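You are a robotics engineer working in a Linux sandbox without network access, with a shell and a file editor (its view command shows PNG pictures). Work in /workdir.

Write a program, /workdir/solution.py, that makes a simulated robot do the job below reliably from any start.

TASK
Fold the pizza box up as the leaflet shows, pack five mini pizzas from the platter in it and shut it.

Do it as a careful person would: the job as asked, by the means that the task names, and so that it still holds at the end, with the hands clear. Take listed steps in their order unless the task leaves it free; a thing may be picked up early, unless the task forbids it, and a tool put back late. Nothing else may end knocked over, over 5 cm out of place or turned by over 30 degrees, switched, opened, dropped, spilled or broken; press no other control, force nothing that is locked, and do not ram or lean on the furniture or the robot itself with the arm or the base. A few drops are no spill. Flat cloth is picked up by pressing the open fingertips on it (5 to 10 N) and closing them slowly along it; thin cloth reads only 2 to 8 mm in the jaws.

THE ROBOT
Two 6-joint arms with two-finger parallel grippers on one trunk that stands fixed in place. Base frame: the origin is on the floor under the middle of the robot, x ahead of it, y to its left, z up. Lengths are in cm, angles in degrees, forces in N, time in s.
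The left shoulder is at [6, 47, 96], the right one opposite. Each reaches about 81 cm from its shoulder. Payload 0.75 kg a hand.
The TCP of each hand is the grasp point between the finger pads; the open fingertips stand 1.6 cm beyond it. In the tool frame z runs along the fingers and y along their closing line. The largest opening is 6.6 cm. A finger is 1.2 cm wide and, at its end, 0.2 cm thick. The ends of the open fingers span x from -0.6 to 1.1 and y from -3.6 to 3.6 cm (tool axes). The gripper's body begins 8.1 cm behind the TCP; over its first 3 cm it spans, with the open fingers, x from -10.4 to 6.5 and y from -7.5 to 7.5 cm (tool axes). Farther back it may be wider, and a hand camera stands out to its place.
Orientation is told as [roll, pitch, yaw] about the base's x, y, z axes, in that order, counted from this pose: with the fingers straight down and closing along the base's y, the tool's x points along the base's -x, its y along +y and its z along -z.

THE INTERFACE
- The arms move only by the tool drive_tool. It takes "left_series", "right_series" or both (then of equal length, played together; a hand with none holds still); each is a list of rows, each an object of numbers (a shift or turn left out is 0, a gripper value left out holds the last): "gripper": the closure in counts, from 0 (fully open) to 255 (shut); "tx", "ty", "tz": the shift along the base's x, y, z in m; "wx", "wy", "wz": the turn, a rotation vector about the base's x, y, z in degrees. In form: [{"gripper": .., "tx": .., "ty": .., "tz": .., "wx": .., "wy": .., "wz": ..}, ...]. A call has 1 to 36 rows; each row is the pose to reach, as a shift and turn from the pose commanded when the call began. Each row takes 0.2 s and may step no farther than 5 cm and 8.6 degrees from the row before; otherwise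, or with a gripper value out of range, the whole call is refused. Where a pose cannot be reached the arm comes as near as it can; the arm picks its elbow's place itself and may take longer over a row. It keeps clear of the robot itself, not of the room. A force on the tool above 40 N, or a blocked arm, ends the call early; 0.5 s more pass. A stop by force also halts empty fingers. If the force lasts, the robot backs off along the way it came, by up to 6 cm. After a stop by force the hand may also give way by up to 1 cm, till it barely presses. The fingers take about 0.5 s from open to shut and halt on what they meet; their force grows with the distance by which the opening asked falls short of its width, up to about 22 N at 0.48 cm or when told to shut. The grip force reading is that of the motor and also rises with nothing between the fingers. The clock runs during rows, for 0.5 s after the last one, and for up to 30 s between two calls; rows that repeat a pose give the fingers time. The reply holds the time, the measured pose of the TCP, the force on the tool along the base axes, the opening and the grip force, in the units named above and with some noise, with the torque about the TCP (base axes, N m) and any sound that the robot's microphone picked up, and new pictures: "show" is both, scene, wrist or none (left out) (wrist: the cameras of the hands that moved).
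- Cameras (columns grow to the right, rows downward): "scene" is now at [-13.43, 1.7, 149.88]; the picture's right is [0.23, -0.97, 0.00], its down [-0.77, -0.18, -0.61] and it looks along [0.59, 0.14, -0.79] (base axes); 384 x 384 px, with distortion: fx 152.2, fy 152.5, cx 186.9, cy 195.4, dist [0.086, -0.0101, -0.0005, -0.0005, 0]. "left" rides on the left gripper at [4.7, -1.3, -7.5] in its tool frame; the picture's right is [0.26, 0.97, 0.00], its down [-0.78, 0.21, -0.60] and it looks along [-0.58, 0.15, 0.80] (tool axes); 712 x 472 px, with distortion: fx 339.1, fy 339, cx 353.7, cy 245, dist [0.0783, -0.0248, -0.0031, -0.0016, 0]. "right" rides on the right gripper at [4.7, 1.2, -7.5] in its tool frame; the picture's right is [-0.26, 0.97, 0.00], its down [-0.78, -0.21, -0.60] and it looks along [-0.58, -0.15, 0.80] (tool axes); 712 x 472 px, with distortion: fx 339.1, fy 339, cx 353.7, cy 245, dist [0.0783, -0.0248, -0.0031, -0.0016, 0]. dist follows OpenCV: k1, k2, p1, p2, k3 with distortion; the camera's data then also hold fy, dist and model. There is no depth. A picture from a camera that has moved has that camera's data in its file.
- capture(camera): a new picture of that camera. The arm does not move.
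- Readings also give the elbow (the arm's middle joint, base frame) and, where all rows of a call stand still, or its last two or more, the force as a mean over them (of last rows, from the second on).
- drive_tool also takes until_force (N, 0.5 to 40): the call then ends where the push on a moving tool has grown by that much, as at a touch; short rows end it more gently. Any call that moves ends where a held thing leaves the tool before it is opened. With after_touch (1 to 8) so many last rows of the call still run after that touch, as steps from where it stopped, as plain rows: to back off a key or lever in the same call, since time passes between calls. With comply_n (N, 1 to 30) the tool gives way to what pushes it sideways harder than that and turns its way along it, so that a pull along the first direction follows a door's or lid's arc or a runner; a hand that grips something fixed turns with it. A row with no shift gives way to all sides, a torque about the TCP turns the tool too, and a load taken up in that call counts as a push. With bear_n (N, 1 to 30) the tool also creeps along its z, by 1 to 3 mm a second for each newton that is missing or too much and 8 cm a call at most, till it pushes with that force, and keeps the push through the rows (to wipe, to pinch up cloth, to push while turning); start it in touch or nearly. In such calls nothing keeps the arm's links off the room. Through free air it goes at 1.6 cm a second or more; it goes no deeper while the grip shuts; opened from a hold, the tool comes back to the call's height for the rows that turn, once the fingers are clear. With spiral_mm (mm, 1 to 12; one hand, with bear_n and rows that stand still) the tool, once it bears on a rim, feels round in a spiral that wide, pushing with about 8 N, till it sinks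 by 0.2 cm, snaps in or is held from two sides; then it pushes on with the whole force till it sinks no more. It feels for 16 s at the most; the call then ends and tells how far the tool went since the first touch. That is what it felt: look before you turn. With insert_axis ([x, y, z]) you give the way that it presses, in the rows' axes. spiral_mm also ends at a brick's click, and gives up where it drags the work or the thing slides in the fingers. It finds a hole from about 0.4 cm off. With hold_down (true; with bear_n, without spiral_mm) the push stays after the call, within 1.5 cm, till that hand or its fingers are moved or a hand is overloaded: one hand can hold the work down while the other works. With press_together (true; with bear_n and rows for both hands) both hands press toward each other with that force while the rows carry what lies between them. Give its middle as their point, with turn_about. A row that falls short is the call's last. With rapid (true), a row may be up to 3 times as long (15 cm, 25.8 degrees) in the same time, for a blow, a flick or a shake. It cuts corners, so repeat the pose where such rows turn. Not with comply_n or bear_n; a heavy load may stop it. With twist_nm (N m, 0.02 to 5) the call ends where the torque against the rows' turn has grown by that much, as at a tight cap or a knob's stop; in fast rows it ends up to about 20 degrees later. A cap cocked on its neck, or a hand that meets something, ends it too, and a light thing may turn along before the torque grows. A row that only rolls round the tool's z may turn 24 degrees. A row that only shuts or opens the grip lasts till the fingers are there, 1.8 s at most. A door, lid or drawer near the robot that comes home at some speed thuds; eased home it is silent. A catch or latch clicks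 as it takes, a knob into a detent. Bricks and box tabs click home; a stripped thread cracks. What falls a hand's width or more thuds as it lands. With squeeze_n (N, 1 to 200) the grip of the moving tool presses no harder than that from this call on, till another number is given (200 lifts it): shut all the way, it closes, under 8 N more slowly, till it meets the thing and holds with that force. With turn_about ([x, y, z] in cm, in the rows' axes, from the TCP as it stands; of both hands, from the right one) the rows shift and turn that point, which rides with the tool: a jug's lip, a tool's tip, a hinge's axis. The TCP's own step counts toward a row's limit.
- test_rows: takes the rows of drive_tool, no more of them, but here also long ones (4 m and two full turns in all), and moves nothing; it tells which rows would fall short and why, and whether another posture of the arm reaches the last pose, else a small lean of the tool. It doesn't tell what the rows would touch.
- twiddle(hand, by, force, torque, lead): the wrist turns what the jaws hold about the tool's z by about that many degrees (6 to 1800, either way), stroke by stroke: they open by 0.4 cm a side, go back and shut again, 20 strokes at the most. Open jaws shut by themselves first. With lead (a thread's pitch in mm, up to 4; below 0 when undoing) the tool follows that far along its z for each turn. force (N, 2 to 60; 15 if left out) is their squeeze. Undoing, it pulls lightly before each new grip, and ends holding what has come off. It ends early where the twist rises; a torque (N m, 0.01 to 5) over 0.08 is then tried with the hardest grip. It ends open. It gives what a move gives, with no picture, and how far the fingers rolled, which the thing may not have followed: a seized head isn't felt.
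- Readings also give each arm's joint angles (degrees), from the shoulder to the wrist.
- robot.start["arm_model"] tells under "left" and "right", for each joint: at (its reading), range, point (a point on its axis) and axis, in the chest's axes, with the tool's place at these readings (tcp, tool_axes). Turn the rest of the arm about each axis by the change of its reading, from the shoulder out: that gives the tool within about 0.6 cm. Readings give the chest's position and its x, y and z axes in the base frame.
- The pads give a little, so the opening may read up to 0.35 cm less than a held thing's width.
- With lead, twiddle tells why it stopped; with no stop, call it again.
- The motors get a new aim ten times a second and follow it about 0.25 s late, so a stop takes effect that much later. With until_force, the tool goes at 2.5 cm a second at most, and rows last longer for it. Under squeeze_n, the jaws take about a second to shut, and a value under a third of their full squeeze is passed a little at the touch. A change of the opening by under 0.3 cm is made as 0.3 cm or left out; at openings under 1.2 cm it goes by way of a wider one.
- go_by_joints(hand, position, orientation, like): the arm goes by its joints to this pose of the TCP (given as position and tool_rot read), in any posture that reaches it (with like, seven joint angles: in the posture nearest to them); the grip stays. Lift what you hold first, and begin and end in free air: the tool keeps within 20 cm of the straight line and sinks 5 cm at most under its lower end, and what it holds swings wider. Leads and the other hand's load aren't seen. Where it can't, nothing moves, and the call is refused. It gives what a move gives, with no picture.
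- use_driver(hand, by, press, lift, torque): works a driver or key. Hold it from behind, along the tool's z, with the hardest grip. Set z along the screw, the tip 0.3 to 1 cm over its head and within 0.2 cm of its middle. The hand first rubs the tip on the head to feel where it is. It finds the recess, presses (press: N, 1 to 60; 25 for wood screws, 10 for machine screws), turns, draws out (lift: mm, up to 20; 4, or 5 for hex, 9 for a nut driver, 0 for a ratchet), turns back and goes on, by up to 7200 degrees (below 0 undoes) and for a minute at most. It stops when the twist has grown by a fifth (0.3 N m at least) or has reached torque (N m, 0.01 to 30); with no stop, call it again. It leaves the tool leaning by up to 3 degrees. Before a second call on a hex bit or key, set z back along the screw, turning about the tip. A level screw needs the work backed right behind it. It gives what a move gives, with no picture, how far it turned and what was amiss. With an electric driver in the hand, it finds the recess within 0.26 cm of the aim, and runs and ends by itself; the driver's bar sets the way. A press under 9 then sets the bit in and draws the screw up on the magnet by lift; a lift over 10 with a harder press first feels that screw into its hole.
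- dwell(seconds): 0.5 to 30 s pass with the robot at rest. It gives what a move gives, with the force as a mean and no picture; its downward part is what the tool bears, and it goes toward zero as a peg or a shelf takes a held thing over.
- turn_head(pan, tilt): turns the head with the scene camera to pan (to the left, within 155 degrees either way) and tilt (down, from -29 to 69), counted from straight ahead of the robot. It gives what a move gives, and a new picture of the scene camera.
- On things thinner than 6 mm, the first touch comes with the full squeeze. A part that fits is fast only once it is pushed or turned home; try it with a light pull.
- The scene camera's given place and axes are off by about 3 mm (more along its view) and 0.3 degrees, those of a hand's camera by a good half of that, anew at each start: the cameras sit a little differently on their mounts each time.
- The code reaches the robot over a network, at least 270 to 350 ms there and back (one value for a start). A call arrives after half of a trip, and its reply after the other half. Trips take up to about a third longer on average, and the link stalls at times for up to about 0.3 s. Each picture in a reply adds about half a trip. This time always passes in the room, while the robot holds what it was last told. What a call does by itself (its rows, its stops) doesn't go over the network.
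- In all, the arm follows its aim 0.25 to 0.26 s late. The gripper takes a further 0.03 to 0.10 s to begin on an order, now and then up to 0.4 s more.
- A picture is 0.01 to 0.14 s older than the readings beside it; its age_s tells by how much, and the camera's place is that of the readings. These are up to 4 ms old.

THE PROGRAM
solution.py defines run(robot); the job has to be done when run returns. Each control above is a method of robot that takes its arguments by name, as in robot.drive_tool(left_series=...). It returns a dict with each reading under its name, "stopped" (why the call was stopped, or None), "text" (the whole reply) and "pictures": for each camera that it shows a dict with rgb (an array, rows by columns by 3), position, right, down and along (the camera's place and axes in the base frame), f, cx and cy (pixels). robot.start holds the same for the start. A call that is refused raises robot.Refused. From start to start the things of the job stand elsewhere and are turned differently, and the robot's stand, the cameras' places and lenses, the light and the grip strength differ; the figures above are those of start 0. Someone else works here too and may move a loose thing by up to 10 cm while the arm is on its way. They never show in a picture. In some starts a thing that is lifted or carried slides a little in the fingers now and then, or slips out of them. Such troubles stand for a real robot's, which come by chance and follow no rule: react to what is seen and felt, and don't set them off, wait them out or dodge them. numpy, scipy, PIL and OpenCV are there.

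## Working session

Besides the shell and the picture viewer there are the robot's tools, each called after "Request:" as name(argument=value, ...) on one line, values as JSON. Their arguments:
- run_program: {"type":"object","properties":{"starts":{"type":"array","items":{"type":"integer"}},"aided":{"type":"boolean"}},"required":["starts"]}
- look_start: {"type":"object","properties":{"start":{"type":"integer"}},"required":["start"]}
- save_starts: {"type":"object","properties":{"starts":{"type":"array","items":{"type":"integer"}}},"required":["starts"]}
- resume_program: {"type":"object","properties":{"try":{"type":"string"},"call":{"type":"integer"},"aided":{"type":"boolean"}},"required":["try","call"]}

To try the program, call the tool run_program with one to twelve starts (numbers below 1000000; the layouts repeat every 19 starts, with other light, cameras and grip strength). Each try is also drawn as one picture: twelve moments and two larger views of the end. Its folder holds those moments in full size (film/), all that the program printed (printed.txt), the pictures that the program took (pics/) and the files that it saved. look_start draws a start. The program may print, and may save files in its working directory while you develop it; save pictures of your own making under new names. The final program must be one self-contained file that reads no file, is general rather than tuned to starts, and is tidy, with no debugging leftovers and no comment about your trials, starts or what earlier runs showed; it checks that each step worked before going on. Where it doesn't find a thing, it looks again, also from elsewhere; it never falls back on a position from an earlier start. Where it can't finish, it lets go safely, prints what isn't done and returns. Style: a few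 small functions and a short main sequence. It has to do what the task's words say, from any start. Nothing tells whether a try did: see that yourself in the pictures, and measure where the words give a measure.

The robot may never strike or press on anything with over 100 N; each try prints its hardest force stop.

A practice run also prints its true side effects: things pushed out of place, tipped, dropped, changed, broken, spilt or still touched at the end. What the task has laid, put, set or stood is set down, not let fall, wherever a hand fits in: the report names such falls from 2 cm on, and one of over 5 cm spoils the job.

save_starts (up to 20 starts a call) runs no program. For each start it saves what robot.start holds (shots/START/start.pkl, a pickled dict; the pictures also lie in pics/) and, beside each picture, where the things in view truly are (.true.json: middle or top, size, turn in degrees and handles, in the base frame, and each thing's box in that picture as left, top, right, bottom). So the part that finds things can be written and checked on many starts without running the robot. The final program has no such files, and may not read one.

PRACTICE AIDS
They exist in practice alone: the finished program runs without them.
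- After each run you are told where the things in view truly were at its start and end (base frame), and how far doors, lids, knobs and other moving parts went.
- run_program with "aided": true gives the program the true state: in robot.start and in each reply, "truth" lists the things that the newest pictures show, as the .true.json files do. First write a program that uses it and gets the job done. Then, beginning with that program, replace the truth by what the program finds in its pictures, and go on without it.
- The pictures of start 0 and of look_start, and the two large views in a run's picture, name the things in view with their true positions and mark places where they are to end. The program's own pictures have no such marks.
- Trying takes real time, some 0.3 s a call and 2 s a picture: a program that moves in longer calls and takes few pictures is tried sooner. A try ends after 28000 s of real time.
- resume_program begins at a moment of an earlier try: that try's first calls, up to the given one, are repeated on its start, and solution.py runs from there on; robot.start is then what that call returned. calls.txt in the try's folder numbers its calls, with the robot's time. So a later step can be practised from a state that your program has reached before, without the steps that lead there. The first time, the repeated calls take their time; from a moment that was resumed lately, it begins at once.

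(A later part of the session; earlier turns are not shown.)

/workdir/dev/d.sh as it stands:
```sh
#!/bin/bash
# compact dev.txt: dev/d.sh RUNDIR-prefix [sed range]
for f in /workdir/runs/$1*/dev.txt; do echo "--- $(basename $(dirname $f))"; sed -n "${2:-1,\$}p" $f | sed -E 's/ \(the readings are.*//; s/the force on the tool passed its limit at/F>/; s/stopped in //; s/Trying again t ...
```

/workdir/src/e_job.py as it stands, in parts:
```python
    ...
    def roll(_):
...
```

Request:
run_program(starts=[2,3,4,5,8,13,14,16], aided=true)

```text
start 2: the program ran to its end; ended at 1212 s after 426 calls; force stops 1, the hardest at 40 N; side effects: none; picture: runs/059_start2/film.png
truly, at the start (base frame, cm): pizza box middle [36.3, 11.6, 74.1], turned -23.0 degrees; mini pizza middle [43.3, -40.2, 76.0], turned 39.0 degrees; pizza box inside top [36.4, 11.8, 74.3], turned -23.0 degrees; mini pizza middle [47.2, -31.7, 76.0], turned 109.0 degrees; mini pizza middle [41.8, -25.0, 76.0], turned -111.0 degrees; mini pizza middle [32.6, -26.9, 76.0], turned -41.0 degrees; mini pizza middle [37.9, -33.6, 76.0], turned 179.0 degrees; pizza box front wall middle [31.4, 0.1, 74.1], turned to -0.0 degrees (shut 90.0, open 0.0); pizza box wall top middle [30.3, -2.4, 74.1], turned to -0.0 degrees (shut 90.0, open 0.0); pizza box inner wall middle [29.2, -4.9, 74.1], turned to 0.0 degrees (shut 90.0, open 0.0); pizza box right front ear middle [42.4, -4.8, 74.1], turned to -0.0 degrees (shut 90.0, open 0.0); pizza box right side middle [47.4, 6.9, 74.1], turned to 0.0 degrees (shut 90.0, open 0.0); pizza box left side middle [25.2, 16.4, 74.1], turned to 0.0 degrees (shut 90.0, open 0.0); platter middle [41.2, -30.9, 74.6], turned 39.0 degrees; pizza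 box back wall middle [41.3, 23.2, 74.1], turned to -0.0 degrees (shut 90.0, open 0.0); pizza box right back ear middle [52.3, 18.4, 74.1], turned to 0.0 degrees (shut 90.0, open 0.0)
truly, at the end (base frame, cm): pizza box middle [40.5, -0.2, 74.1], turned -2.0 degrees; pizza box inside top [40.5, 0.0, 74.3], turned -2.0 degrees; mini pizza middle [36.7, 4.8, 75.1], turned -18.0 degrees; platter middle [41.2, -30.9, 74.6], turned 39.0 degrees; pizza box wall top middle [40.1, -10.0, 78.9], turned to 91.7 degrees (shut 90.0, open 0.0); pizza box left back ear middle [33.9, 9.9, 76.5], turned to 89.5 degrees (shut 90.0, open 0.0); pizza box front wall middle [40.1, -10.4, 76.6], turned to 89.4 degrees (shut 90.0, open 0.0); pizza box inner wall middle [40.2, -9.7, 76.6], turned to 87.4 degrees (shut 90.0, open 0.0); pizza box lid flap middle [40.2, -9.2, 76.5], turned to 85.9 degrees (shut 90.0, open 0.0); pizza box back wall middle [40.9, 10.1, 76.6], turned to 87.5 degrees (shut 90.0, open 0.0); pizza box right back ear middle [47.8, 9.4, 76.6], turned to 89.4 degrees (shut 90.0, open 0.0); pizza box lid middle [40.5, 0.5, 78.7], turned to 93.8 degrees (shut 90.0, open 0.0); pizza box left side middle [30.9, 0.2, 76.6], turned to 91.0 degrees (shut 90.0, open 0.0)
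truly, parts that move: pizza box front wall turns from 90 (shut) to 0 (open) degrees: -0 at the start, -0.1 to 96.7 on the way, 89.4 at the end; pizza box wall top turns from 90 (shut) to 0 (open) degrees: -0 at the start, -0 to 91.8 on the way, 91.7 at the end; pizza box inner wall turns from 90 (shut) to 0 (open) degrees: 0 at the start, 0 to 110.8 on the way, 87.4 at the end; pizza box right front ear turns from 90 (shut) to 0 (open) degrees: -0 at the start, -15.5 to 141.2 on the way, 89.6 at the end; pizza box right side turns from 90 (shut) to 0 (open) degrees: 0 at the start, 0 to 142.7 on the way, 89.4 at the end; pizza box left side turns from 90 (shut) to 0 (open) degrees: 0 at the start, 0 to 145.5 on the way, 91 at the end; pizza box back wall turns from 90 (shut) to 0 (open) degrees: -0 at the start, -0.1 to 90.5 on the way, 87.5 at the end; pizza box right back ear turns from 90 (shut) to 0 (open) degrees: 0 at the start, -15.5 to 172 on the way, 89.4 at the end
END [40.5 -0.2 -2. ] top 92 be- 90 front 89 inner 87 flap 86 back 88 be+ 89 wing- 90 lid 94 side- 91

start 3: the program ran to its end; ended at 601 s after 216 calls; force stops 0; side effects: none; picture: runs/059_start3/film.png
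truly, at the start (base frame, cm): pizza box middle [45.9, 6.6, 74.1], turned 10.0 degrees; mini pizza middle [47.8, -23.2, 76.0], turned 46.0 degrees; pizza box inside top [45.9, 6.8, 74.3], turned 10.0 degrees; mini pizza middle [42.9, -31.3, 76.0], turned -24.0 degrees; mini pizza middle [51.5, -31.9, 76.0], turned 116.0 degrees; mini pizza middle [56.3, -23.8, 76.0], turned -174.0 degrees; mini pizza middle [39.3, -22.6, 76.0], turned -94.0 degrees; pizza box left side middle [34.1, 4.5, 74.1], turned to 0.0 degrees (shut 90.0, open 0.0); pizza box left back ear middle [32.0, 16.9, 74.1], turned to 0.0 degrees (shut 90.0, open 0.0); pizza box left front ear middle [36.2, -8.0, 74.1], turned to -0.0 degrees (shut 90.0, open 0.0); pizza box back wall middle [43.8, 19.0, 74.1], turned to -0.0 degrees (shut 90.0, open 0.0); platter middle [47.5, -27.4, 74.6], turned -94.0 degrees; pizza box front wall middle [48.1, -5.8, 74.1], turned to -0.0 degrees (shut 90.0, open 0.0); pizza box wall top middle [48.5, -8.5, 74.1], turned to 0.0 degrees (shut 90.0, open 0.0); pizza box inner wall middle [49.0, -11.2, 74.1], turned to 0.0 degrees (shut 90.0, open 0.0); pizza box right side middle [57.8, 8.6, 74.1], turned to 0.0 degrees (shut 90.0, open 0.0)
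truly, at the end (base frame, cm): pizza box middle [41.9, 0.2, 74.2], turned 0.0 degrees; mini pizza middle [47.8, -23.2, 76.0], turned 46.0 degrees; pizza box inside top [41.9, 0.4, 74.3], turned 0.0 degrees; mini pizza middle [42.9, -31.3, 76.0], turned -24.0 degrees; mini pizza middle [51.5, -31.9, 76.0], turned 116.0 degrees; mini pizza middle [56.3, -23.8, 76.0], turned -174.0 degrees; mini pizza middle [39.3, -22.6, 76.0], turned -94.0 degrees; pizza box left back ear middle [33.8, 9.9, 77.4], turned to 91.3 degrees (shut 90.0, open 0.0); pizza box back wall middle [41.9, 12.8, 74.1], turned to -0.0 degrees (shut 90.0, open 0.0); pizza box lid middle [41.8, 24.8, 74.1], turned to 0.0 degrees (shut 90.0, open 0.0); pizza box left lid wing middle [30.7, 25.1, 74.2], turned to 0.0 degrees (shut 90.0, open 0.0); pizza box left side middle [31.3, 0.2, 76.4], turned to 67.7 degrees (shut 90.0, open 0.0); pizza box right back ear middle [53.9, 12.8, 74.5], turned to 0.5 degrees (shut 90.0, open 0.0); pizza box inner wall middle [42.0, -14.9, 80.2], turned to 10.9 degrees (shut 90.0, open 0.0); pizza box right lid wing middle [52.9, 25.2, 74.2], turned to 0.1 degrees (shut 90.0, open 0.0); pizza box right side middle [53.9, 0.3, 74.5], turned to 8.0 degrees (shut 90.0, open 0.0)
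truly, parts that move: pizza box left side turns from 90 (shut) to 0 (open) degrees: 0 at the start, 0 to 143.2 on the way, 67.7 at the end; pizza box left back ear turns from 90 (shut) to 0 (open) degrees: 0 at the start, -16.7 to 172 on the way, 91.3 at the end; pizza box left front ear turns from 90 (shut) to 0 (open) degrees: -0 at the start, -16.7 to 138.5 on the way, 75.5 at the end; pizza box back wall turns from 90 (shut) to 0 (open) degrees: -0 at the start, -0 to 0.1 on the way, -0 at the end; pizza box front wall turns from 90 (shut) to 0 (open) degrees: -0 at the start, -0.1 to 99.6 on the way, 47.2 at the end; pizza box wall top turns from 90 (shut) to 0 (open) degrees: 0 at the start, -0.3 to 12.6 on the way, 1.2 at the end; pizza box inner wall turns from 90 (shut) to 0 (open) degrees: 0 at the start, -0.2 to 28.9 on the way, 10.9 at the end; pizza box right side turns from 90 (shut) to 0 (open) degrees: 0 at the start, 0 to 8 on the way, 8 at the end
Stopped: the box is not where it was. Not done: roll front, raise lid, pack, shut.
END [41.9  0.2  0. ] be- 91 back -0 lid 0 wing- 0 side- 68 be+ 0 inner 11 wing+ 0 side+ 8

start 4: the program ran to its end; ended at 1375 s after 503 calls; force stops 1, the hardest at 40 N; side effects: none; picture: runs/059_start4/film.png
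truly, at the start (base frame, cm): pizza box middle [40.0, 5.6, 74.1], turned -21.0 degrees; mini pizza middle [46.0, -36.5, 76.0], turned -125.0 degrees; pizza box inside top [40.0, 5.8, 74.3], turned -21.0 degrees; mini pizza middle [41.1, -28.5, 76.0], turned -55.0 degrees; mini pizza middle [54.5, -35.8, 76.0], turned 95.0 degrees; mini pizza middle [49.6, -27.8, 76.0], turned 165.0 degrees; mini pizza middle [37.6, -37.2, 76.0], turned 15.0 degrees; pizza box left front ear middle [24.1, -1.9, 74.1], turned to -0.0 degrees (shut 90.0, open 0.0); pizza box front wall middle [35.4, -6.1, 74.1], turned to -0.0 degrees (shut 90.0, open 0.0); pizza box wall top middle [34.4, -8.7, 74.1], turned to 0.0 degrees (shut 90.0, open 0.0); pizza box left side middle [28.7, 10.0, 74.1], turned to 0.0 degrees (shut 90.0, open 0.0); pizza box inner wall middle [33.4, -11.2, 74.1], turned to 0.0 degrees (shut 90.0, open 0.0); platter middle [45.7, -32.3, 74.6], turned 95.0 degrees; pizza box right front ear middle [46.6, -10.6, 74.1], turned to -0.0 degrees (shut 90.0, open 0.0); pizza box right side middle [51.2, 1.3, 74.1], turned to 0.0 degrees (shut 90.0, open 0.0); pizza box left back ear middle [33.3, 21.7, 74.1], turned to 0.0 degrees (shut 90.0, open 0.0)
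truly, at the end (base frame, cm): pizza box middle [41.1, -0.7, 74.1], turned -4.0 degrees; mini pizza middle [45.2, 3.9, 75.1], turned -159.0 degrees; pizza box inside top [41.1, -0.6, 74.3], turned -4.0 degrees; mini pizza middle [37.6, 4.4, 75.1], turned -25.0 degrees; mini pizza middle [41.1, -0.7, 75.1], turned -77.0 degrees; mini pizza middle [44.5, -5.6, 75.1], turned 55.0 degrees; mini pizza middle [36.6, -5.1, 75.1], turned 139.0 degrees; platter middle [45.7, -32.3, 74.6], turned 95.0 degrees; pizza box wall top middle [40.4, -10.6, 79.0], turned to 88.3 degrees (shut 90.0, open 0.0); pizza box left front ear middle [33.7, -10.1, 76.6], turned to 89.6 degrees (shut 90.0, open 0.0); pizza box left back ear middle [34.8, 9.6, 76.6], turned to 89.4 degrees (shut 90.0, open 0.0); pizza box front wall middle [40.4, -10.9, 76.6], turned to 89.4 degrees (shut 90.0, open 0.0); pizza box inner wall middle [40.4, -10.2, 76.6], turned to 90.8 degrees (shut 90.0, open 0.0); pizza box lid flap middle [40.4, -9.7, 76.6], turned to 86.0 degrees (shut 90.0, open 0.0); pizza box back wall middle [41.8, 9.5, 76.6], turned to 87.5 degrees (shut 90.0, open 0.0); pizza box right back ear middle [48.7, 8.6, 76.6], turned to 89.5 degrees (shut 90.0, open 0.0)
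truly, parts that move: pizza box left front ear turns from 90 (shut) to 0 (open) degrees: -0 at the start, -20.2 to 142.3 on the way, 89.6 at the end; pizza box front wall turns from 90 (shut) to 0 (open) degrees: -0 at the start, -0.2 to 101.4 on the way, 89.4 at the end; pizza box wall top turns from 90 (shut) to 0 (open) degrees: 0 at the start, -1.5 to 92.3 on the way, 88.3 at the end; pizza box left side turns from 90 (shut) to 0 (open) degrees: 0 at the start, 0 to 144.7 on the way, 89.9 at the end; pizza box inner wall turns from 90 (shut) to 0 (open) degrees: 0 at the start, 0 to 110.8 on the way, 90.8 at the end; pizza box right front ear turns from 90 (shut) to 0 (open) degrees: -0 at the start, -6.1 to 165.5 on the way, 89.6 at the end; pizza box right side turns from 90 (shut) to 0 (open) degrees: 0 at the start, 0 to 137.9 on the way, 89.1 at the end; pizza box left back ear turns from 90 (shut) to 0 (open) degrees: 0 at the start, -20.2 to 171.9 on the way, 89.4 at the end
END [41.1 -0.7 -4. ] top 88 fe- 90 be- 89 front 89 inner 91 flap 86 back 88 be+ 90

start 5: the program ran to its end; ended at 395 s after 142 calls; force stops 2, the hardest at 44 N; side effects: none; picture: runs/059_start5/film.png
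truly, at the start (base frame, cm): pizza box middle [41.7, 12.0, 74.1], turned -5.0 degrees; mini pizza middle [52.1, -33.6, 76.0], turned 131.0 degrees; pizza box inside top [41.7, 12.2, 74.3], turned -5.0 degrees; mini pizza middle [43.7, -35.2, 76.0], turned -9.0 degrees; mini pizza middle [46.3, -26.2, 76.0], turned 61.0 degrees; mini pizza middle [38.0, -27.8, 76.0], turned -79.0 degrees; mini pizza middle [54.7, -24.6, 76.0], turned -159.0 degrees; platter middle [47.1, -30.3, 74.6], turned -79.0 degrees; pizza box left front ear middle [28.6, 0.4, 74.1], turned to -0.0 degrees (shut 90.0, open 0.0); pizza box left side middle [29.7, 13.1, 74.1], turned to 0.0 degrees (shut 90.0, open 0.0); pizza box front wall middle [40.6, -0.5, 74.1], turned to -0.0 degrees (shut 90.0, open 0.0); pizza box wall top middle [40.4, -3.3, 74.1], turned to 0.0 degrees (shut 90.0, open 0.0); pizza box inner wall middle [40.1, -5.9, 74.1], turned to 0.0 degrees (shut 90.0, open 0.0); pizza box left back ear middle [30.8, 25.5, 74.1], turned to 0.0 degrees (shut 90.0, open 0.0); pizza box right front ear middle [52.6, -1.7, 74.1], turned to -0.0 degrees (shut 90.0, open 0.0); pizza box back wall middle [42.8, 24.5, 74.1], turned to -0.0 degrees (shut 90.0, open 0.0)
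truly, at the end (base frame, cm): pizza box middle [41.4, 6.0, 74.2], turned 0.0 degrees; mini pizza middle [52.1, -33.6, 76.0], turned 131.0 degrees; pizza box inside top [41.4, 6.2, 74.3], turned 0.0 degrees; mini pizza middle [43.7, -35.2, 76.0], turned -9.0 degrees; mini pizza middle [46.3, -26.2, 76.0], turned 61.0 degrees; mini pizza middle [38.0, -27.8, 76.0], turned -79.0 degrees; mini pizza middle [54.7, -24.6, 76.0], turned -159.0 degrees; pizza box front wall middle [41.4, -6.6, 74.2], turned to 0.0 degrees (shut 90.0, open 0.0); pizza box wall top middle [41.4, -9.3, 74.2], turned to 0.4 degrees (shut 90.0, open 0.0); pizza box left front ear middle [30.8, -6.7, 76.4], turned to -5.6 degrees (shut 90.0, open 0.0); pizza box left side middle [31.0, 6.0, 76.5], turned to 73.2 degrees (shut 90.0, open 0.0); pizza box inner wall middle [41.4, -12.0, 74.3], turned to 3.7 degrees (shut 90.0, open 0.0); pizza box back wall middle [41.3, 18.6, 74.1], turned to -0.0 degrees (shut 90.0, open 0.0); pizza box right front ear middle [53.4, -6.7, 74.9], turned to 0.1 degrees (shut 90.0, open 0.0); pizza box right side middle [53.3, 6.0, 74.9], turned to 17.4 degrees (shut 90.0, open 0.0); pizza box right back ear middle [53.3, 18.6, 74.9], turned to 0.1 degrees (shut 90.0, open 0.0)
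truly, parts that move: pizza box left front ear turns from 90 (shut) to 0 (open) degrees: -0 at the start, -15.4 to -0 on the way, -5.6 at the end; pizza box left side turns from 90 (shut) to 0 (open) degrees: 0 at the start, 0 to 142.8 on the way, 73.2 at the end; pizza box front wall turns from 90 (shut) to 0 (open) degrees: -0 at the start, -0.1 to 0.2 on the way, 0 at the end; pizza box wall top turns from 90 (shut) to 0 (open) degrees: 0 at the start, 0 to 14.3 on the way, 0.4 at the end; pizza box inner wall turns from 90 (shut) to 0 (open) degrees: 0 at the start, 0 to 20 on the way, 3.7 at the end; pizza box left back ear turns from 90 (shut) to 0 (open) degrees: 0 at the start, -15.3 to 0 on the way, -5.6 at the end; pizza box right front ear turns from 90 (shut) to 0 (open) degrees: -0 at the start, -0 to 0.1 on the way, 0.1 at the end; pizza box back wall turns from 90 (shut) to 0 (open) degrees: -0 at the start, -0 to 0.2 on the way, -0 at the end
Stopped: could not raise the side+. Not done: raise sides, tuck ears, raise front, roll front, raise lid, pack, shut.
END [41.4  6.   0. ] front 0 top 0 fe- -6 side- 73 inner 4 back -0 fe+ 0 side+ 17 be+ 0

start 8: the program ran to its end; ended at 1103 s after 385 calls; force stops 1, the hardest at 40 N; side effects: none; picture: runs/059_start8/film.png
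truly, at the start (base frame, cm): pizza box middle [43.7, 5.3, 74.1], turned 6.0 degrees; mini pizza middle [41.8, -37.8, 76.0], turned -79.0 degrees; pizza box inside top [43.6, 5.5, 74.3], turned 6.0 degrees; mini pizza middle [38.1, -29.2, 76.0], turned -149.0 degrees; mini pizza middle [36.4, -44.4, 76.0], turned 61.0 degrees; mini pizza middle [32.6, -35.8, 76.0], turned -9.0 degrees; mini pizza middle [47.2, -31.3, 76.0], turned 141.0 degrees; pizza box left front ear middle [33.0, -8.7, 74.1], turned to -0.0 degrees (shut 90.0, open 0.0); pizza box left side middle [31.7, 4.0, 74.1], turned to 0.0 degrees (shut 90.0, open 0.0); pizza box front wall middle [45.0, -7.2, 74.1], turned to -0.0 degrees (shut 90.0, open 0.0); pizza box wall top middle [45.3, -9.9, 74.1], turned to 0.0 degrees (shut 90.0, open 0.0); pizza box inner wall middle [45.6, -12.6, 74.1], turned to 0.0 degrees (shut 90.0, open 0.0); pizza box left back ear middle [30.3, 16.5, 74.1], turned to 0.0 degrees (shut 90.0, open 0.0); platter middle [38.6, -35.2, 74.6], turned 141.0 degrees; pizza box back wall middle [42.3, 17.8, 74.1], turned to -0.0 degrees (shut 90.0, open 0.0); pizza box right front ear middle [57.0, -6.1, 74.1], turned to -0.0 degrees (shut 90.0, open 0.0)
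truly, at the end (base frame, cm): pizza box middle [40.7, -0.2, 74.1], turned -3.0 degrees; pizza box inside top [40.7, 0.0, 74.3], turned -3.0 degrees; platter middle [38.6, -35.2, 74.6], turned 141.0 degrees; pizza box wall top middle [40.2, -10.0, 79.0], turned to 85.7 degrees (shut 90.0, open 0.0); pizza box left back ear middle [34.2, 10.0, 76.6], turned to 89.7 degrees (shut 90.0, open 0.0); pizza box left front ear middle [33.4, -9.6, 76.6], turned to 89.6 degrees (shut 90.0, open 0.0); pizza box front wall middle [40.2, -10.3, 76.6], turned to 89.4 degrees (shut 90.0, open 0.0); pizza box back wall middle [41.2, 10.1, 76.6], turned to 87.5 degrees (shut 90.0, open 0.0); pizza box inner wall middle [40.2, -9.6, 76.6], turned to 93.5 degrees (shut 90.0, open 0.0); pizza box lid flap middle [40.2, -9.2, 76.7], turned to 86.5 degrees (shut 90.0, open 0.0); pizza box right back ear middle [48.2, 9.3, 76.6], turned to 89.7 degrees (shut 90.0, open 0.0); pizza box lid middle [40.7, 0.5, 78.8], turned to 93.2 degrees (shut 90.0, open 0.0); pizza box left side middle [31.0, 0.3, 76.6], turned to 89.3 degrees (shut 90.0, open 0.0)
truly, parts that move: pizza box left front ear turns from 90 (shut) to 0 (open) degrees: -0 at the start, -18.8 to 141.5 on the way, 89.6 at the end; pizza box left side turns from 90 (shut) to 0 (open) degrees: 0 at the start, 0 to 144.1 on the way, 89.3 at the end; pizza box front wall turns from 90 (shut) to 0 (open) degrees: -0 at the start, -0.1 to 99.1 on the way, 89.4 at the end; pizza box wall top turns from 90 (shut) to 0 (open) degrees: 0 at the start, 0 to 85.7 on the way, 85.7 at the end; pizza box inner wall turns from 90 (shut) to 0 (open) degrees: 0 at the start, 0 to 111.9 on the way, 93.5 at the end; pizza box left back ear turns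 from 90 (shut) to 0 (open) degrees: 0 at the start, -18.8 to 172 on the way, 89.7 at the end; pizza box back wall turns from 90 (shut) to 0 (open) degrees: -0 at the start, -0.1 to 90.5 on the way, 87.5 at the end; pizza box right front ear turns from 90 (shut) to 0 (open) degrees: -0 at the start, -1.3 to 140.7 on the way, 89.6 at the end
END [40.7 -0.2 -3. ] top 86 be- 90 fe- 90 front 89 back 88 inner 94 flap 86 be+ 90 wing- 91 lid 93 side- 89

start 13: the program ran to its end; ended at 503 s after 172 calls; force stops 0; side effects: none; picture: runs/059_start13/film.png
truly, at the start (base frame, cm): pizza box middle [40.6, 9.8, 74.1], turned 18.0 degrees; mini pizza middle [59.3, -31.4, 76.0], turned 120.0 degrees; pizza box inside top [40.6, 10.0, 74.3], turned 18.0 degrees; mini pizza middle [50.6, -35.0, 76.0], turned -170.0 degrees; mini pizza middle [52.7, -25.8, 76.0], turned -100.0 degrees; mini pizza middle [44.1, -29.5, 76.0], turned -30.0 degrees; mini pizza middle [57.1, -40.5, 76.0], turned 50.0 degrees; pizza box left side middle [29.1, 6.1, 74.1], turned to 0.0 degrees (shut 90.0, open 0.0); pizza box left front ear middle [33.0, -6.0, 74.1], turned to -0.0 degrees (shut 90.0, open 0.0); pizza box front wall middle [44.4, -2.2, 74.1], turned to -0.0 degrees (shut 90.0, open 0.0); pizza box wall top middle [45.3, -4.8, 74.1], turned to -0.0 degrees (shut 90.0, open 0.0); pizza box inner wall middle [46.1, -7.3, 74.1], turned to 0.0 degrees (shut 90.0, open 0.0); pizza box left back ear middle [25.3, 18.1, 74.1], turned to 0.0 degrees (shut 90.0, open 0.0); pizza box back wall middle [36.8, 21.8, 74.1], turned to -0.0 degrees (shut 90.0, open 0.0); pizza box right side middle [52.1, 13.5, 74.1], turned to 0.0 degrees (shut 90.0, open 0.0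); pizza box right front ear middle [56.0, 1.3, 74.1], turned to -0.0 degrees (shut 90.0, open 0.0)
truly, at the end (base frame, cm): pizza box middle [40.8, 6.6, 74.2], turned -1.0 degrees; mini pizza middle [59.3, -31.4, 76.0], turned 120.0 degrees; pizza box inside top [40.8, 6.7, 74.3], turned -1.0 degrees; mini pizza middle [50.6, -35.0, 76.0], turned -170.0 degrees; mini pizza middle [52.7, -25.8, 76.0], turned -100.0 degrees; mini pizza middle [44.1, -29.5, 76.0], turned -30.0 degrees; mini pizza middle [57.1, -40.5, 76.0], turned 50.0 degrees; pizza box inner wall middle [40.6, -4.5, 79.4], turned to 62.0 degrees (shut 90.0, open 0.0); pizza box right front ear middle [47.8, -3.9, 77.0], turned to 79.0 degrees (shut 90.0, open 0.0); pizza box wall top middle [40.5, -6.7, 78.2], turned to 46.1 degrees (shut 90.0, open 0.0); pizza box left side middle [30.7, 6.8, 76.5], turned to 80.0 degrees (shut 90.0, open 0.0); pizza box front wall middle [40.6, -5.2, 76.0], turned to 49.4 degrees (shut 90.0, open 0.0); pizza box right side middle [50.8, 6.4, 76.5], turned to 80.3 degrees (shut 90.0, open 0.0); pizza box left back ear middle [33.6, 16.5, 77.0], turned to 90.6 degrees (shut 90.0, open 0.0); pizza box right back ear middle [48.3, 16.2, 77.0], turned to 90.2 degrees (shut 90.0, open 0.0); pizza box back wall middle [41.0, 19.1, 74.1], turned to -0.0 degrees (shut 90.0, open 0.0)
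truly, parts that move: pizza box left side turns from 90 (shut) to 0 (open) degrees: 0 at the start, 0 to 143.6 on the way, 80 at the end; pizza box left front ear turns from 90 (shut) to 0 (open) degrees: -0 at the start, -17.7 to 142.5 on the way, 79.6 at the end; pizza box front wall turns from 90 (shut) to 0 (open) degrees: -0 at the start, -0.1 to 97.9 on the way, 49.4 at the end; pizza box wall top turns from 90 (shut) to 0 (open) degrees: -0 at the start, -0.2 to 83.4 on the way, 46.1 at the end; pizza box inner wall turns from 90 (shut) to 0 (open) degrees: 0 at the start, 0 to 112.9 on the way, 62 at the end; pizza box left back ear turns from 90 (shut) to 0 (open) degrees: 0 at the start, -17.7 to 171.7 on the way, 90.6 at the end; pizza box back wall turns from 90 (shut) to 0 (open) degrees: -0 at the start, -0 to 0.2 on the way, -0 at the end; pizza box right side turns from 90 (shut) to 0 (open) degrees: 0 at the start, 0 to 142.1 on the way, 80.3 at the end
Stopped: it found no way there; nothing moved. Not done: roll front, raise lid, pack, shut.
END [40.8  6.6 -1. ] fe- 80 inner 62 fe+ 79 top 46 side- 80 front 49 side+ 80 be- 91 be+ 90 back -0

start 14: the program ran to its end; ended at 1077 s after 388 calls; force stops 2, the hardest at 64 N; side effects: none; picture: runs/059_start14/film.png
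truly, at the start (base frame, cm): pizza box middle [45.0, 10.9, 74.1], turned 7.0 degrees; mini pizza middle [39.6, -41.5, 76.0], turned -4.0 degrees; pizza box inside top [45.0, 11.1, 74.3], turned 7.0 degrees; mini pizza middle [40.7, -24.5, 76.0], turned -84.0 degrees; mini pizza middle [40.2, -33.0, 76.0], turned 136.0 degrees; mini pizza middle [48.8, -29.2, 76.0], turned -154.0 degrees; mini pizza middle [48.3, -37.8, 76.0], turned 66.0 degrees; platter middle [44.4, -33.2, 74.6], turned -4.0 degrees; pizza box left front ear middle [34.7, -3.2, 74.1], turned to -0.0 degrees (shut 90.0, open 0.0); pizza box left side middle [33.0, 9.4, 74.1], turned to 0.0 degrees (shut 90.0, open 0.0); pizza box front wall middle [46.6, -1.5, 74.1], turned to -0.0 degrees (shut 90.0, open 0.0); pizza box wall top middle [47.0, -4.2, 74.1], turned to 0.0 degrees (shut 90.0, open 0.0); pizza box left back ear middle [31.4, 21.8, 74.1], turned to 0.0 degrees (shut 90.0, open 0.0); pizza box inner wall middle [47.3, -6.9, 74.1], turned to 0.0 degrees (shut 90.0, open 0.0); pizza box back wall middle [43.4, 23.4, 74.1], turned to -0.0 degrees (shut 90.0, open 0.0); pizza box right front ear middle [58.6, -0.1, 74.1], turned to -0.0 degrees (shut 90.0, open 0.0)
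truly, at the end (base frame, cm): pizza box middle [40.7, 0.1, 74.1], turned 1.0 degrees; pizza box inside top [40.7, 0.3, 74.3], turned 1.0 degrees; platter middle [44.4, -33.2, 74.6], turned -4.0 degrees; pizza box wall top middle [40.8, -9.7, 79.0], turned to 90.3 degrees (shut 90.0, open 0.0); pizza box left back ear middle [33.6, 9.9, 76.6], turned to 89.7 degrees (shut 90.0, open 0.0); pizza box front wall middle [40.8, -10.0, 76.6], turned to 89.4 degrees (shut 90.0, open 0.0); pizza box inner wall middle [40.8, -9.3, 76.6], turned to 88.9 degrees (shut 90.0, open 0.0); pizza box back wall middle [40.6, 10.4, 76.6], turned to 87.5 degrees (shut 90.0, open 0.0); pizza box lid flap middle [40.8, -8.9, 76.6], turned to 86.1 degrees (shut 90.0, open 0.0); pizza box right back ear middle [47.6, 10.1, 76.6], turned to 89.5 degrees (shut 90.0, open 0.0); pizza box left side middle [31.0, 0.0, 76.6], turned to 89.7 degrees (shut 90.0, open 0.0); pizza box left lid wing middle [31.5, 0.4, 76.9], turned to 90.6 degrees (shut 90.0, open 0.0); pizza box lid middle [40.7, 0.8, 78.8], turned to 93.6 degrees (shut 90.0, open 0.0)
truly, parts that move: pizza box left front ear turns from 90 (shut) to 0 (open) degrees: -0 at the start, -21.1 to 143 on the way, 89.6 at the end; pizza box left side turns from 90 (shut) to 0 (open) degrees: 0 at the start, 0 to 145.1 on the way, 89.7 at the end; pizza box front wall turns from 90 (shut) to 0 (open) degrees: -0 at the start, -0.1 to 99 on the way, 89.4 at the end; pizza box wall top turns from 90 (shut) to 0 (open) degrees: 0 at the start, -0.2 to 97 on the way, 90.3 at the end; pizza box left back ear turns from 90 (shut) to 0 (open) degrees: 0 at the start, -21 to 172 on the way, 89.7 at the end; pizza box inner wall turns from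 90 (shut) to 0 (open) degrees: 0 at the start, 0 to 113.9 on the way, 88.9 at the end; pizza box back wall turns from 90 (shut) to 0 (open) degrees: -0 at the start, -0.1 to 90.5 on the way, 87.5 at the end; pizza box right front ear turns from 90 (shut) to 0 (open) degrees: -0 at the start, -4 to 138.8 on the way, 89.6 at the end
END [40.7  0.1  1. ] top 90 be- 90 front 89 inner 89 back 88 flap 86 be+ 90 side- 90 wing- 91 lid 94

start 16: the program ran to its end; ended at 677 s after 253 calls; force stops 0; side effects: none; picture: runs/059_start16/film.png
truly, at the start (base frame, cm): pizza box middle [34.3, 5.0, 74.1], turned 2.0 degrees; mini pizza middle [49.1, -42.9, 76.0], turned 113.0 degrees; pizza box inside top [34.3, 5.2, 74.3], turned 2.0 degrees; mini pizza middle [40.0, -40.6, 76.0], turned 43.0 degrees; mini pizza middle [45.3, -26.3, 76.0], turned -167.0 degrees; mini pizza middle [47.2, -34.6, 76.0], turned -27.0 degrees; mini pizza middle [38.1, -32.3, 76.0], turned -97.0 degrees; pizza box front wall middle [34.9, -7.5, 74.1], turned to -0.0 degrees (shut 90.0, open 0.0); pizza box wall top middle [35.0, -10.3, 74.1], turned to -0.0 degrees (shut 90.0, open 0.0); platter middle [43.1, -35.5, 74.6], turned -167.0 degrees; pizza box inner wall middle [35.1, -12.9, 74.1], turned to 0.0 degrees (shut 90.0, open 0.0); pizza box right side middle [46.4, 5.6, 74.1], turned to 0.0 degrees (shut 90.0, open 0.0); pizza box right front ear middle [46.9, -7.2, 74.1], turned to -0.0 degrees (shut 90.0, open 0.0); pizza box left side middle [22.3, 4.5, 74.1], turned to 0.0 degrees (shut 90.0, open 0.0); pizza box left front ear middle [22.8, -8.2, 74.1], turned to -0.0 degrees (shut 90.0, open 0.0); pizza box back wall middle [33.8, 17.6, 74.1],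 turned to -0.0 degrees (shut 90.0, open 0.0)
truly, at the end (base frame, cm): pizza box middle [38.2, 7.5, 74.1], turned 6.0 degrees; mini pizza middle [49.1, -42.9, 76.0], turned 113.0 degrees; pizza box inside top [38.1, 7.6, 74.3], turned 6.0 degrees; mini pizza middle [40.0, -40.6, 76.0], turned 43.0 degrees; mini pizza middle [45.3, -26.3, 76.0], turned -167.0 degrees; mini pizza middle [47.2, -34.6, 76.0], turned -27.0 degrees; mini pizza middle [38.1, -32.3, 76.0], turned -97.0 degrees; pizza box left back ear middle [29.1, 16.4, 77.5], turned to 91.4 degrees (shut 90.0, open 0.0); pizza box back wall middle [36.9, 20.0, 74.1], turned to 0.0 degrees (shut 90.0, open 0.0); pizza box lid middle [35.8, 32.0, 74.1], turned to -0.0 degrees (shut 90.0, open 0.0); pizza box left lid wing middle [24.7, 31.2, 74.2], turned to 0.0 degrees (shut 90.0, open 0.0); pizza box left side middle [27.6, 6.4, 76.3], turned to 65.3 degrees (shut 90.0, open 0.0); pizza box right back ear middle [48.9, 21.1, 74.5], turned to 0.0 degrees (shut 90.0, open 0.0); platter middle [43.1, -35.5, 74.6], turned -167.0 degrees; pizza box right lid wing middle [46.8, 33.4, 74.2], turned to 0.0 degrees (shut 90.0, open 0.0); pizza box lid flap middle [34.6, 43.5, 74.2], turned to 0.0 degrees (shut 90.0, open 0.0)
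truly, parts that move: pizza box front wall turns from 90 (shut) to 0 (open) degrees: -0 at the start, -0.1 to 104 on the way, 50.8 at the end; pizza box wall top turns from 90 (shut) to 0 (open) degrees: -0 at the start, -0.2 to 12.2 on the way, 1.3 at the end; pizza box inner wall turns from 90 (shut) to 0 (open) degrees: 0 at the start, -0.2 to 25.1 on the way, 9 at the end; pizza box right side turns from 90 (shut) to 0 (open) degrees: 0 at the start, 0 to 8.2 on the way, 8.2 at the end; pizza box right front ear turns from 90 (shut) to 0 (open) degrees: -0 at the start, -0 to 0.1 on the way, 0 at the end; pizza box left side turns from 90 (shut) to 0 (open) degrees: 0 at the start, 0 to 143.5 on the way, 65.3 at the end; pizza box left front ear turns from 90 (shut) to 0 (open) degrees: -0 at the start, -17.4 to 145.4 on the way, 76.3 at the end; pizza box back wall turns from 90 (shut) to 0 (open) degrees: -0 at the start, -0 to 0.1 on the way, 0 at the end
Stopped: the box is not where it was. Not done: raise front, roll front, raise lid, pack, shut.
END [38.2  7.5  6. ] be- 91 back 0 lid -0 wing- 0 side- 65 be+ 0 wing+ 0 flap 0
```

```bash
cd /workdir; for d in runs/059*; do echo $d; grep -E "^==|Trying|Stopped|END|Traceback|not in" $d/dev.txt | cut -c1-150 | tr '\n' ';' | sed 's/== //g'; echo; done
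```

```text
runs/059_start13
lay_out at #0;raise_sides at #67;tuck_ears at #116;raise_front at #145;roll_front at #151;Stopped: it found no way there; nothing moved. Not done: roll front, raise lid, pack, shut.;END [40.8  6.6 -1. ] fe- 80 inner 62 fe+ 79 top 46 side- 80 front 49 side+ 80 be- 91 be+ 90 back -0;
runs/059_start14
lay_out at #0;Trying again to slide the box into place: stopped in row 4 (left hand): the force on the tool passed its limit at 64 N (the readings are from after th;Trying again to slide the box into place: stopped in row 4 (left hand): the force on the tool passed its limit at 55 N (the readings are from after th;raise_sides at #78;tuck_ears at #125;raise_front at #158;roll_front at #166;raise_lid at #198;pack at #305;shut at #362;END [40.7  0.1  1. ] top 90 be- 90 front 89 inner 89 back 88 flap 86 be+ 90 side- 90 wing- 91 lid 94;
runs/059_start16
lay_out at #0;raise_sides at #65;tuck_ears at #158;Trying again to tuck the back ear+: the box is not where it was;Trying again to tuck the front ear+: the box is not where it was;raise_front at #227;Trying again to raise the front wall: the box is not where it was;Stopped: the box is not where it was. Not done: raise front, roll front, raise lid, pack, shut.;END [38.2  7.5  6. ] be- 91 back 0 lid -0 wing- 0 side- 65 be+ 0 wing+ 0 flap 0;
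runs/059_start2
lay_out at #0;raise_sides at #62;Trying again to lift the edge of the inner: stopped in row 16 (right hand): the force on the tool passed its limit at 40 N (the readings are from afte;tuck_ears at #148;raise_front at #179;roll_front at #187;raise_lid at #220;pack at #341;shut at #400;END [40.5 -0.2 -2. ] top 92 be- 90 front 89 inner 87 flap 86 back 88 be+ 89 wing- 90 lid 94 side- 91;
runs/059_start3
lay_out at #0;raise_sides at #45;tuck_ears at #124;Trying again to tuck the front ear+: the box is not where it was;raise_front at #177;roll_front at #189;Trying again to slide the box into place: the box is not where it was;Stopped: the box is not where it was. Not done: roll front, raise lid, pack, shut.;END [41.9  0.2  0. ] be- 91 back -0 lid 0 wing- 0 side- 68 be+ 0 inner 11 wing+ 0 side+ 8;
runs/059_start4
lay_out at #0;raise_sides at #64;tuck_ears at #121;Trying again to tuck the front ear+: out of the right hand's reach;Trying again to tuck the front ear+: out of the right hand's reach;Trying again to tuck the front ear+: out of the right hand's reach;Trying again to slide the box into place: the box is not where it was;raise_front at #234;roll_front at #250;raise_lid at #285;pack at #393;Trying again to pack all the pizzas: no more pizzas to be seen;shut at #475;END [41.1 -0.7 -4. ] top 88 fe- 90 be- 89 front 89 inner 91 flap 86 back 88 be+ 90;
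runs/059_start5
lay_out at #0;raise_sides at #51;Trying again to lift the edge of the side-: stopped in row 6 (left hand): the force on the tool passed its limit at 44 N (the readings are from after ;Stopped: could not raise the side+. Not done: raise sides, tuck ears, raise front, roll front, raise lid, pack, shut.;END [41.4  6.   0. ] front 0 top 0 fe- -6 side- 73 inner 4 back -0 fe+ 0 side+ 17 be+ 0;
runs/059_start8
lay_out at #0;raise_sides at #52;Trying again to lift the edge of the side+: stopped in row 18 (left hand): the force on the tool passed its limit at 40 N (the readings are from after;tuck_ears at #123;raise_front at #152;roll_front at #160;raise_lid at #192;pack at #302;shut at #359;END [40.7 -0.2 -3. ] top 86 be- 90 fe- 90 front 89 back 88 inner 94 flap 86 be+ 90 wing- 91 lid 93 side- 89;
```

```bash
cd /workdir
for s in 3 16 5; do echo "--- $s"; dev/d.sh 059_start$s | grep -vE "misfit|left \[|right \[" | sed -n '/raise_sides/,/raise_front/p' | cut -c1-170 | head -32; done
```

```text
--- 3
== raise_sides at #45
#52 once (42.3 7.3 -2) -.29 .11 -.1 [116 .59] | top 1/-0 inner -1/0
#59 once (42.1 8.4 -2) -.22 .06 -.6 [107 .65] | top -0/0 inner 5/4
#66 once (41.8 9.1 -1) -.23 .12 .2 [104 .62] | top 1/0 inner 6/6
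#73 slide (42.0 6.4 -1) -.19 .18 .0 [103 .54] | 
#81 once (42.0 7.0 -1) -.19 .16 .2 [98 .67] | top 2/0 inner 7/9
#89 once (42.1 7.0 -1) -.19 .07 .1 [112 .71] | side- -1/0
#96 once (42.2 7.0 -1) -.24 .14 -.1 [117 .76] | side- 3/4
#103 once (42.8 7.0 -1) -.24 .09 -.0 [117 .79] | side- 12/12
#110 once (42.3 7.2 -1) -.27 .17 .2 [53 .53] | side+ 7/8
#118 push_over (42.7 7.1 -2) -.21 .12 -.3 [86 .61] | side- 75/74
#124 push_over (42.1 7.4 1) -.25 .20 -.4 [43 .52] | side+ 70/8 fe+ -7/0 be+ -7/1
== tuck_ears at #124
#130 tuck (42.3 7.4 1) -.10 .22 -.1 [49 .38] | side+ 70/8 fe+ -7/0 be+ 87/1
#140 tuck (42.1 7.4 1) -.34 .15 -.3 [37 .20][50 .33][63 .35] | be- 93/93 side+ 70/8 fe+ -7/0
#153 tuck (42.0 7.4 1) -.37 .24 -.3 [54 .17][82 .60] | fe- 77/76 side+ 70/8 be+ 87/1
#159 tuck (42.5 7.4 1) .05 .16 -.2 [48 .35] | side+ 70/8 fe+ 1/? be+ 87/1
#169 tuck (42.5 7.4 1) .05 .16 -.2 [26 .18][33 .29][61 .18] | side+ 70/8 fe+ 1/? be+ 87/1
RETRY tuck the front ear+: the box is not where it was
#174 search (42.5 8.0 1) .60 1.10 -.2  | fe+ 1/?
#176 tuck_ears (41.6 7.0 1) -.25 .12 -.5 [66 .44] | side+ 70/8 fe+ 93/? be+ 87/1
== raise_front at #177
--- 16
== raise_sides at #65
#72 once (41.1 6.7 0) .72 .02 -.6 [95 .62] | top -0/0 inner 1/-0
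#79 once (41.2 7.5 0) .72 -.03 .2 [106 .69] | top -3/1 inner 6/2
#86 once (41.2 8.6 1) .68 -.07 -.4 [104 .63] | top 2/0 inner 1/3
#93 once (41.0 10.0 2) .71 -.08 -.1 [104 .59] | top -0/0 inner 5/4
#100 slide (41.6 7.9 2) .56 -.07 .2 [110 .89] | 
#106 slide (41.9 6.9 2) .61 .02 .3 [107 .63] | 
#114 once (42.1 7.8 2) .75 .01 -.6 [84 .54] | top 0/0 inner 7/6
#122 once (42.3 7.7 2) .57 -.09 -.6 [116 .80] | side- 6/7
#129 once (42.6 7.6 2) .56 -.07 .3 [111 .77] | side- 16/14
#138 once (42.5 7.8 2) .72 .07 .4 [54 .30][97 .69] | side+ 7/8
#146 push_over (42.9 7.5 0) .58 -.06 -.6 [68 .62] | side- 74/74
#152 push_over (42.4 7.9 3) .54 .08 -.5 [56 .71] | side+ 7/8 fe+ -7/0 be+ -7/0
#158 push_over (42.0 8.0 5) .59 .07 .2 [46 .71] | side+ 69/8 fe+ -7/0 be+ -7/0
== tuck_ears at #158
#168 tuck (42.0 8.0 5) .59 .07 .2 [47 .18][55 .29][30 .21] | side+ 69/8 fe+ -7/0 be+ -7/?
RETRY tuck the back ear+: the box is not where it was
#173 search (40.5 8.5 5) -.40 .40 .2  | be+ -7/?
#175 tuck_ears (41.5 8.1 5) .61 -.04 -.4 [61 .35] | side+ 69/8 be+ 83/0
#186 tuck (41.5 8.1 5) .59 .14 -.4 [46 .16][48 .46] | side+ 69/8 fe+ -7/0 be+ 95/?
#194 tuck (41.1 8.1 4) .23 .09 -1.0 [32 .20][49 .36] | be- 93/91 side+ 69/8 fe+ -7/0
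#209 tuck (41.5 7.9 4) .65 .01 -.6 [56 .29][78 .26][113 .36] | fe- 76/75 side+ 69/8 be+ 95/0
#219 tuck (41.5 7.9 4) .55 .01 -.6 [37 .10][34 .29][62 .09] | side+ 69/8 fe+ -7/? be+ 95/0
RETRY tuck the front ear+: the box is not where it was
#224 search (39.0 7.5 4) -.50 -.20 -.6  | fe+ -7/? be+ 95/0
#226 tuck_ears (39.9 7.7 5) .41 .03 -.4 [56 .38] | side+ 69/8 fe+ 97/? be+ 95/0
== raise_front at #227
--- 5
== raise_sides at #51
#58 once (41.2 6.8 1) -.50 .80 .9 [96 .63] | top -2/0 inner 7/4
#66 once (41.6 6.9 1) -.44 .85 1.0 [111 .75] | side- 1/5
  #69 row 6 (left hand): F> 44 N
RETRY lift the edge of the side-: row 6 (left hand): F> 44 N
#76 search (42.5 6.5 1) .40 .50 1.0  | side- 1/5
#78 nick (41.5 6.9 1) -.55 .91 1.0 [104 .66] | 
#86 once (41.9 6.7 1) -.50 .83 1.1 [106 .71] | side- 15/15
#95 once (41.5 6.8 1) -.46 .90 1.2 [55 .32][97 .69] | side+ 4/4
#102 once (41.2 6.8 1) -.68 .94 1.0 [57 .66] | side+ 18/17
#112 push_over (42.4 6.5 -2) -.20 .88 1.1 [69 .26][94 .64] | side- 69/73
#118 push_over (41.4 6.7 2) -.41 .88 .9 [48 .69] | side- 69/73 side+ 62/17 fe+ -7/0 be+ -7/0
#126 push_over (41.4 6.7 2) -.38 .92 .7 [46 .17][77 .48] | side- 69/73 side+ 62/17 fe+ -7/0
#132 push_over (41.3 6.8 2) -.52 .95 .7 [51 .76] | side- 69/73 side+ 65/17 fe+ -7/0 be+ -7/0
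#138 push_over (41.2 6.8 2) -.59 .95 .6 [52 .78] | side- 69/73 side+ 64/17 fe+ -7/0 be+ -7/0
Stopped: could not raise the side+. Not done: raise sides, tuck ears, raise front, roll front, raise lid, pack, shut.
  #140 row 2 (right hand): F> 40 N
END [41.4  6.   . ] front 0 top 0 fe- -6 side- 73 inner 4 back -0 fe+ 0 side+ 17 be+ 0
```

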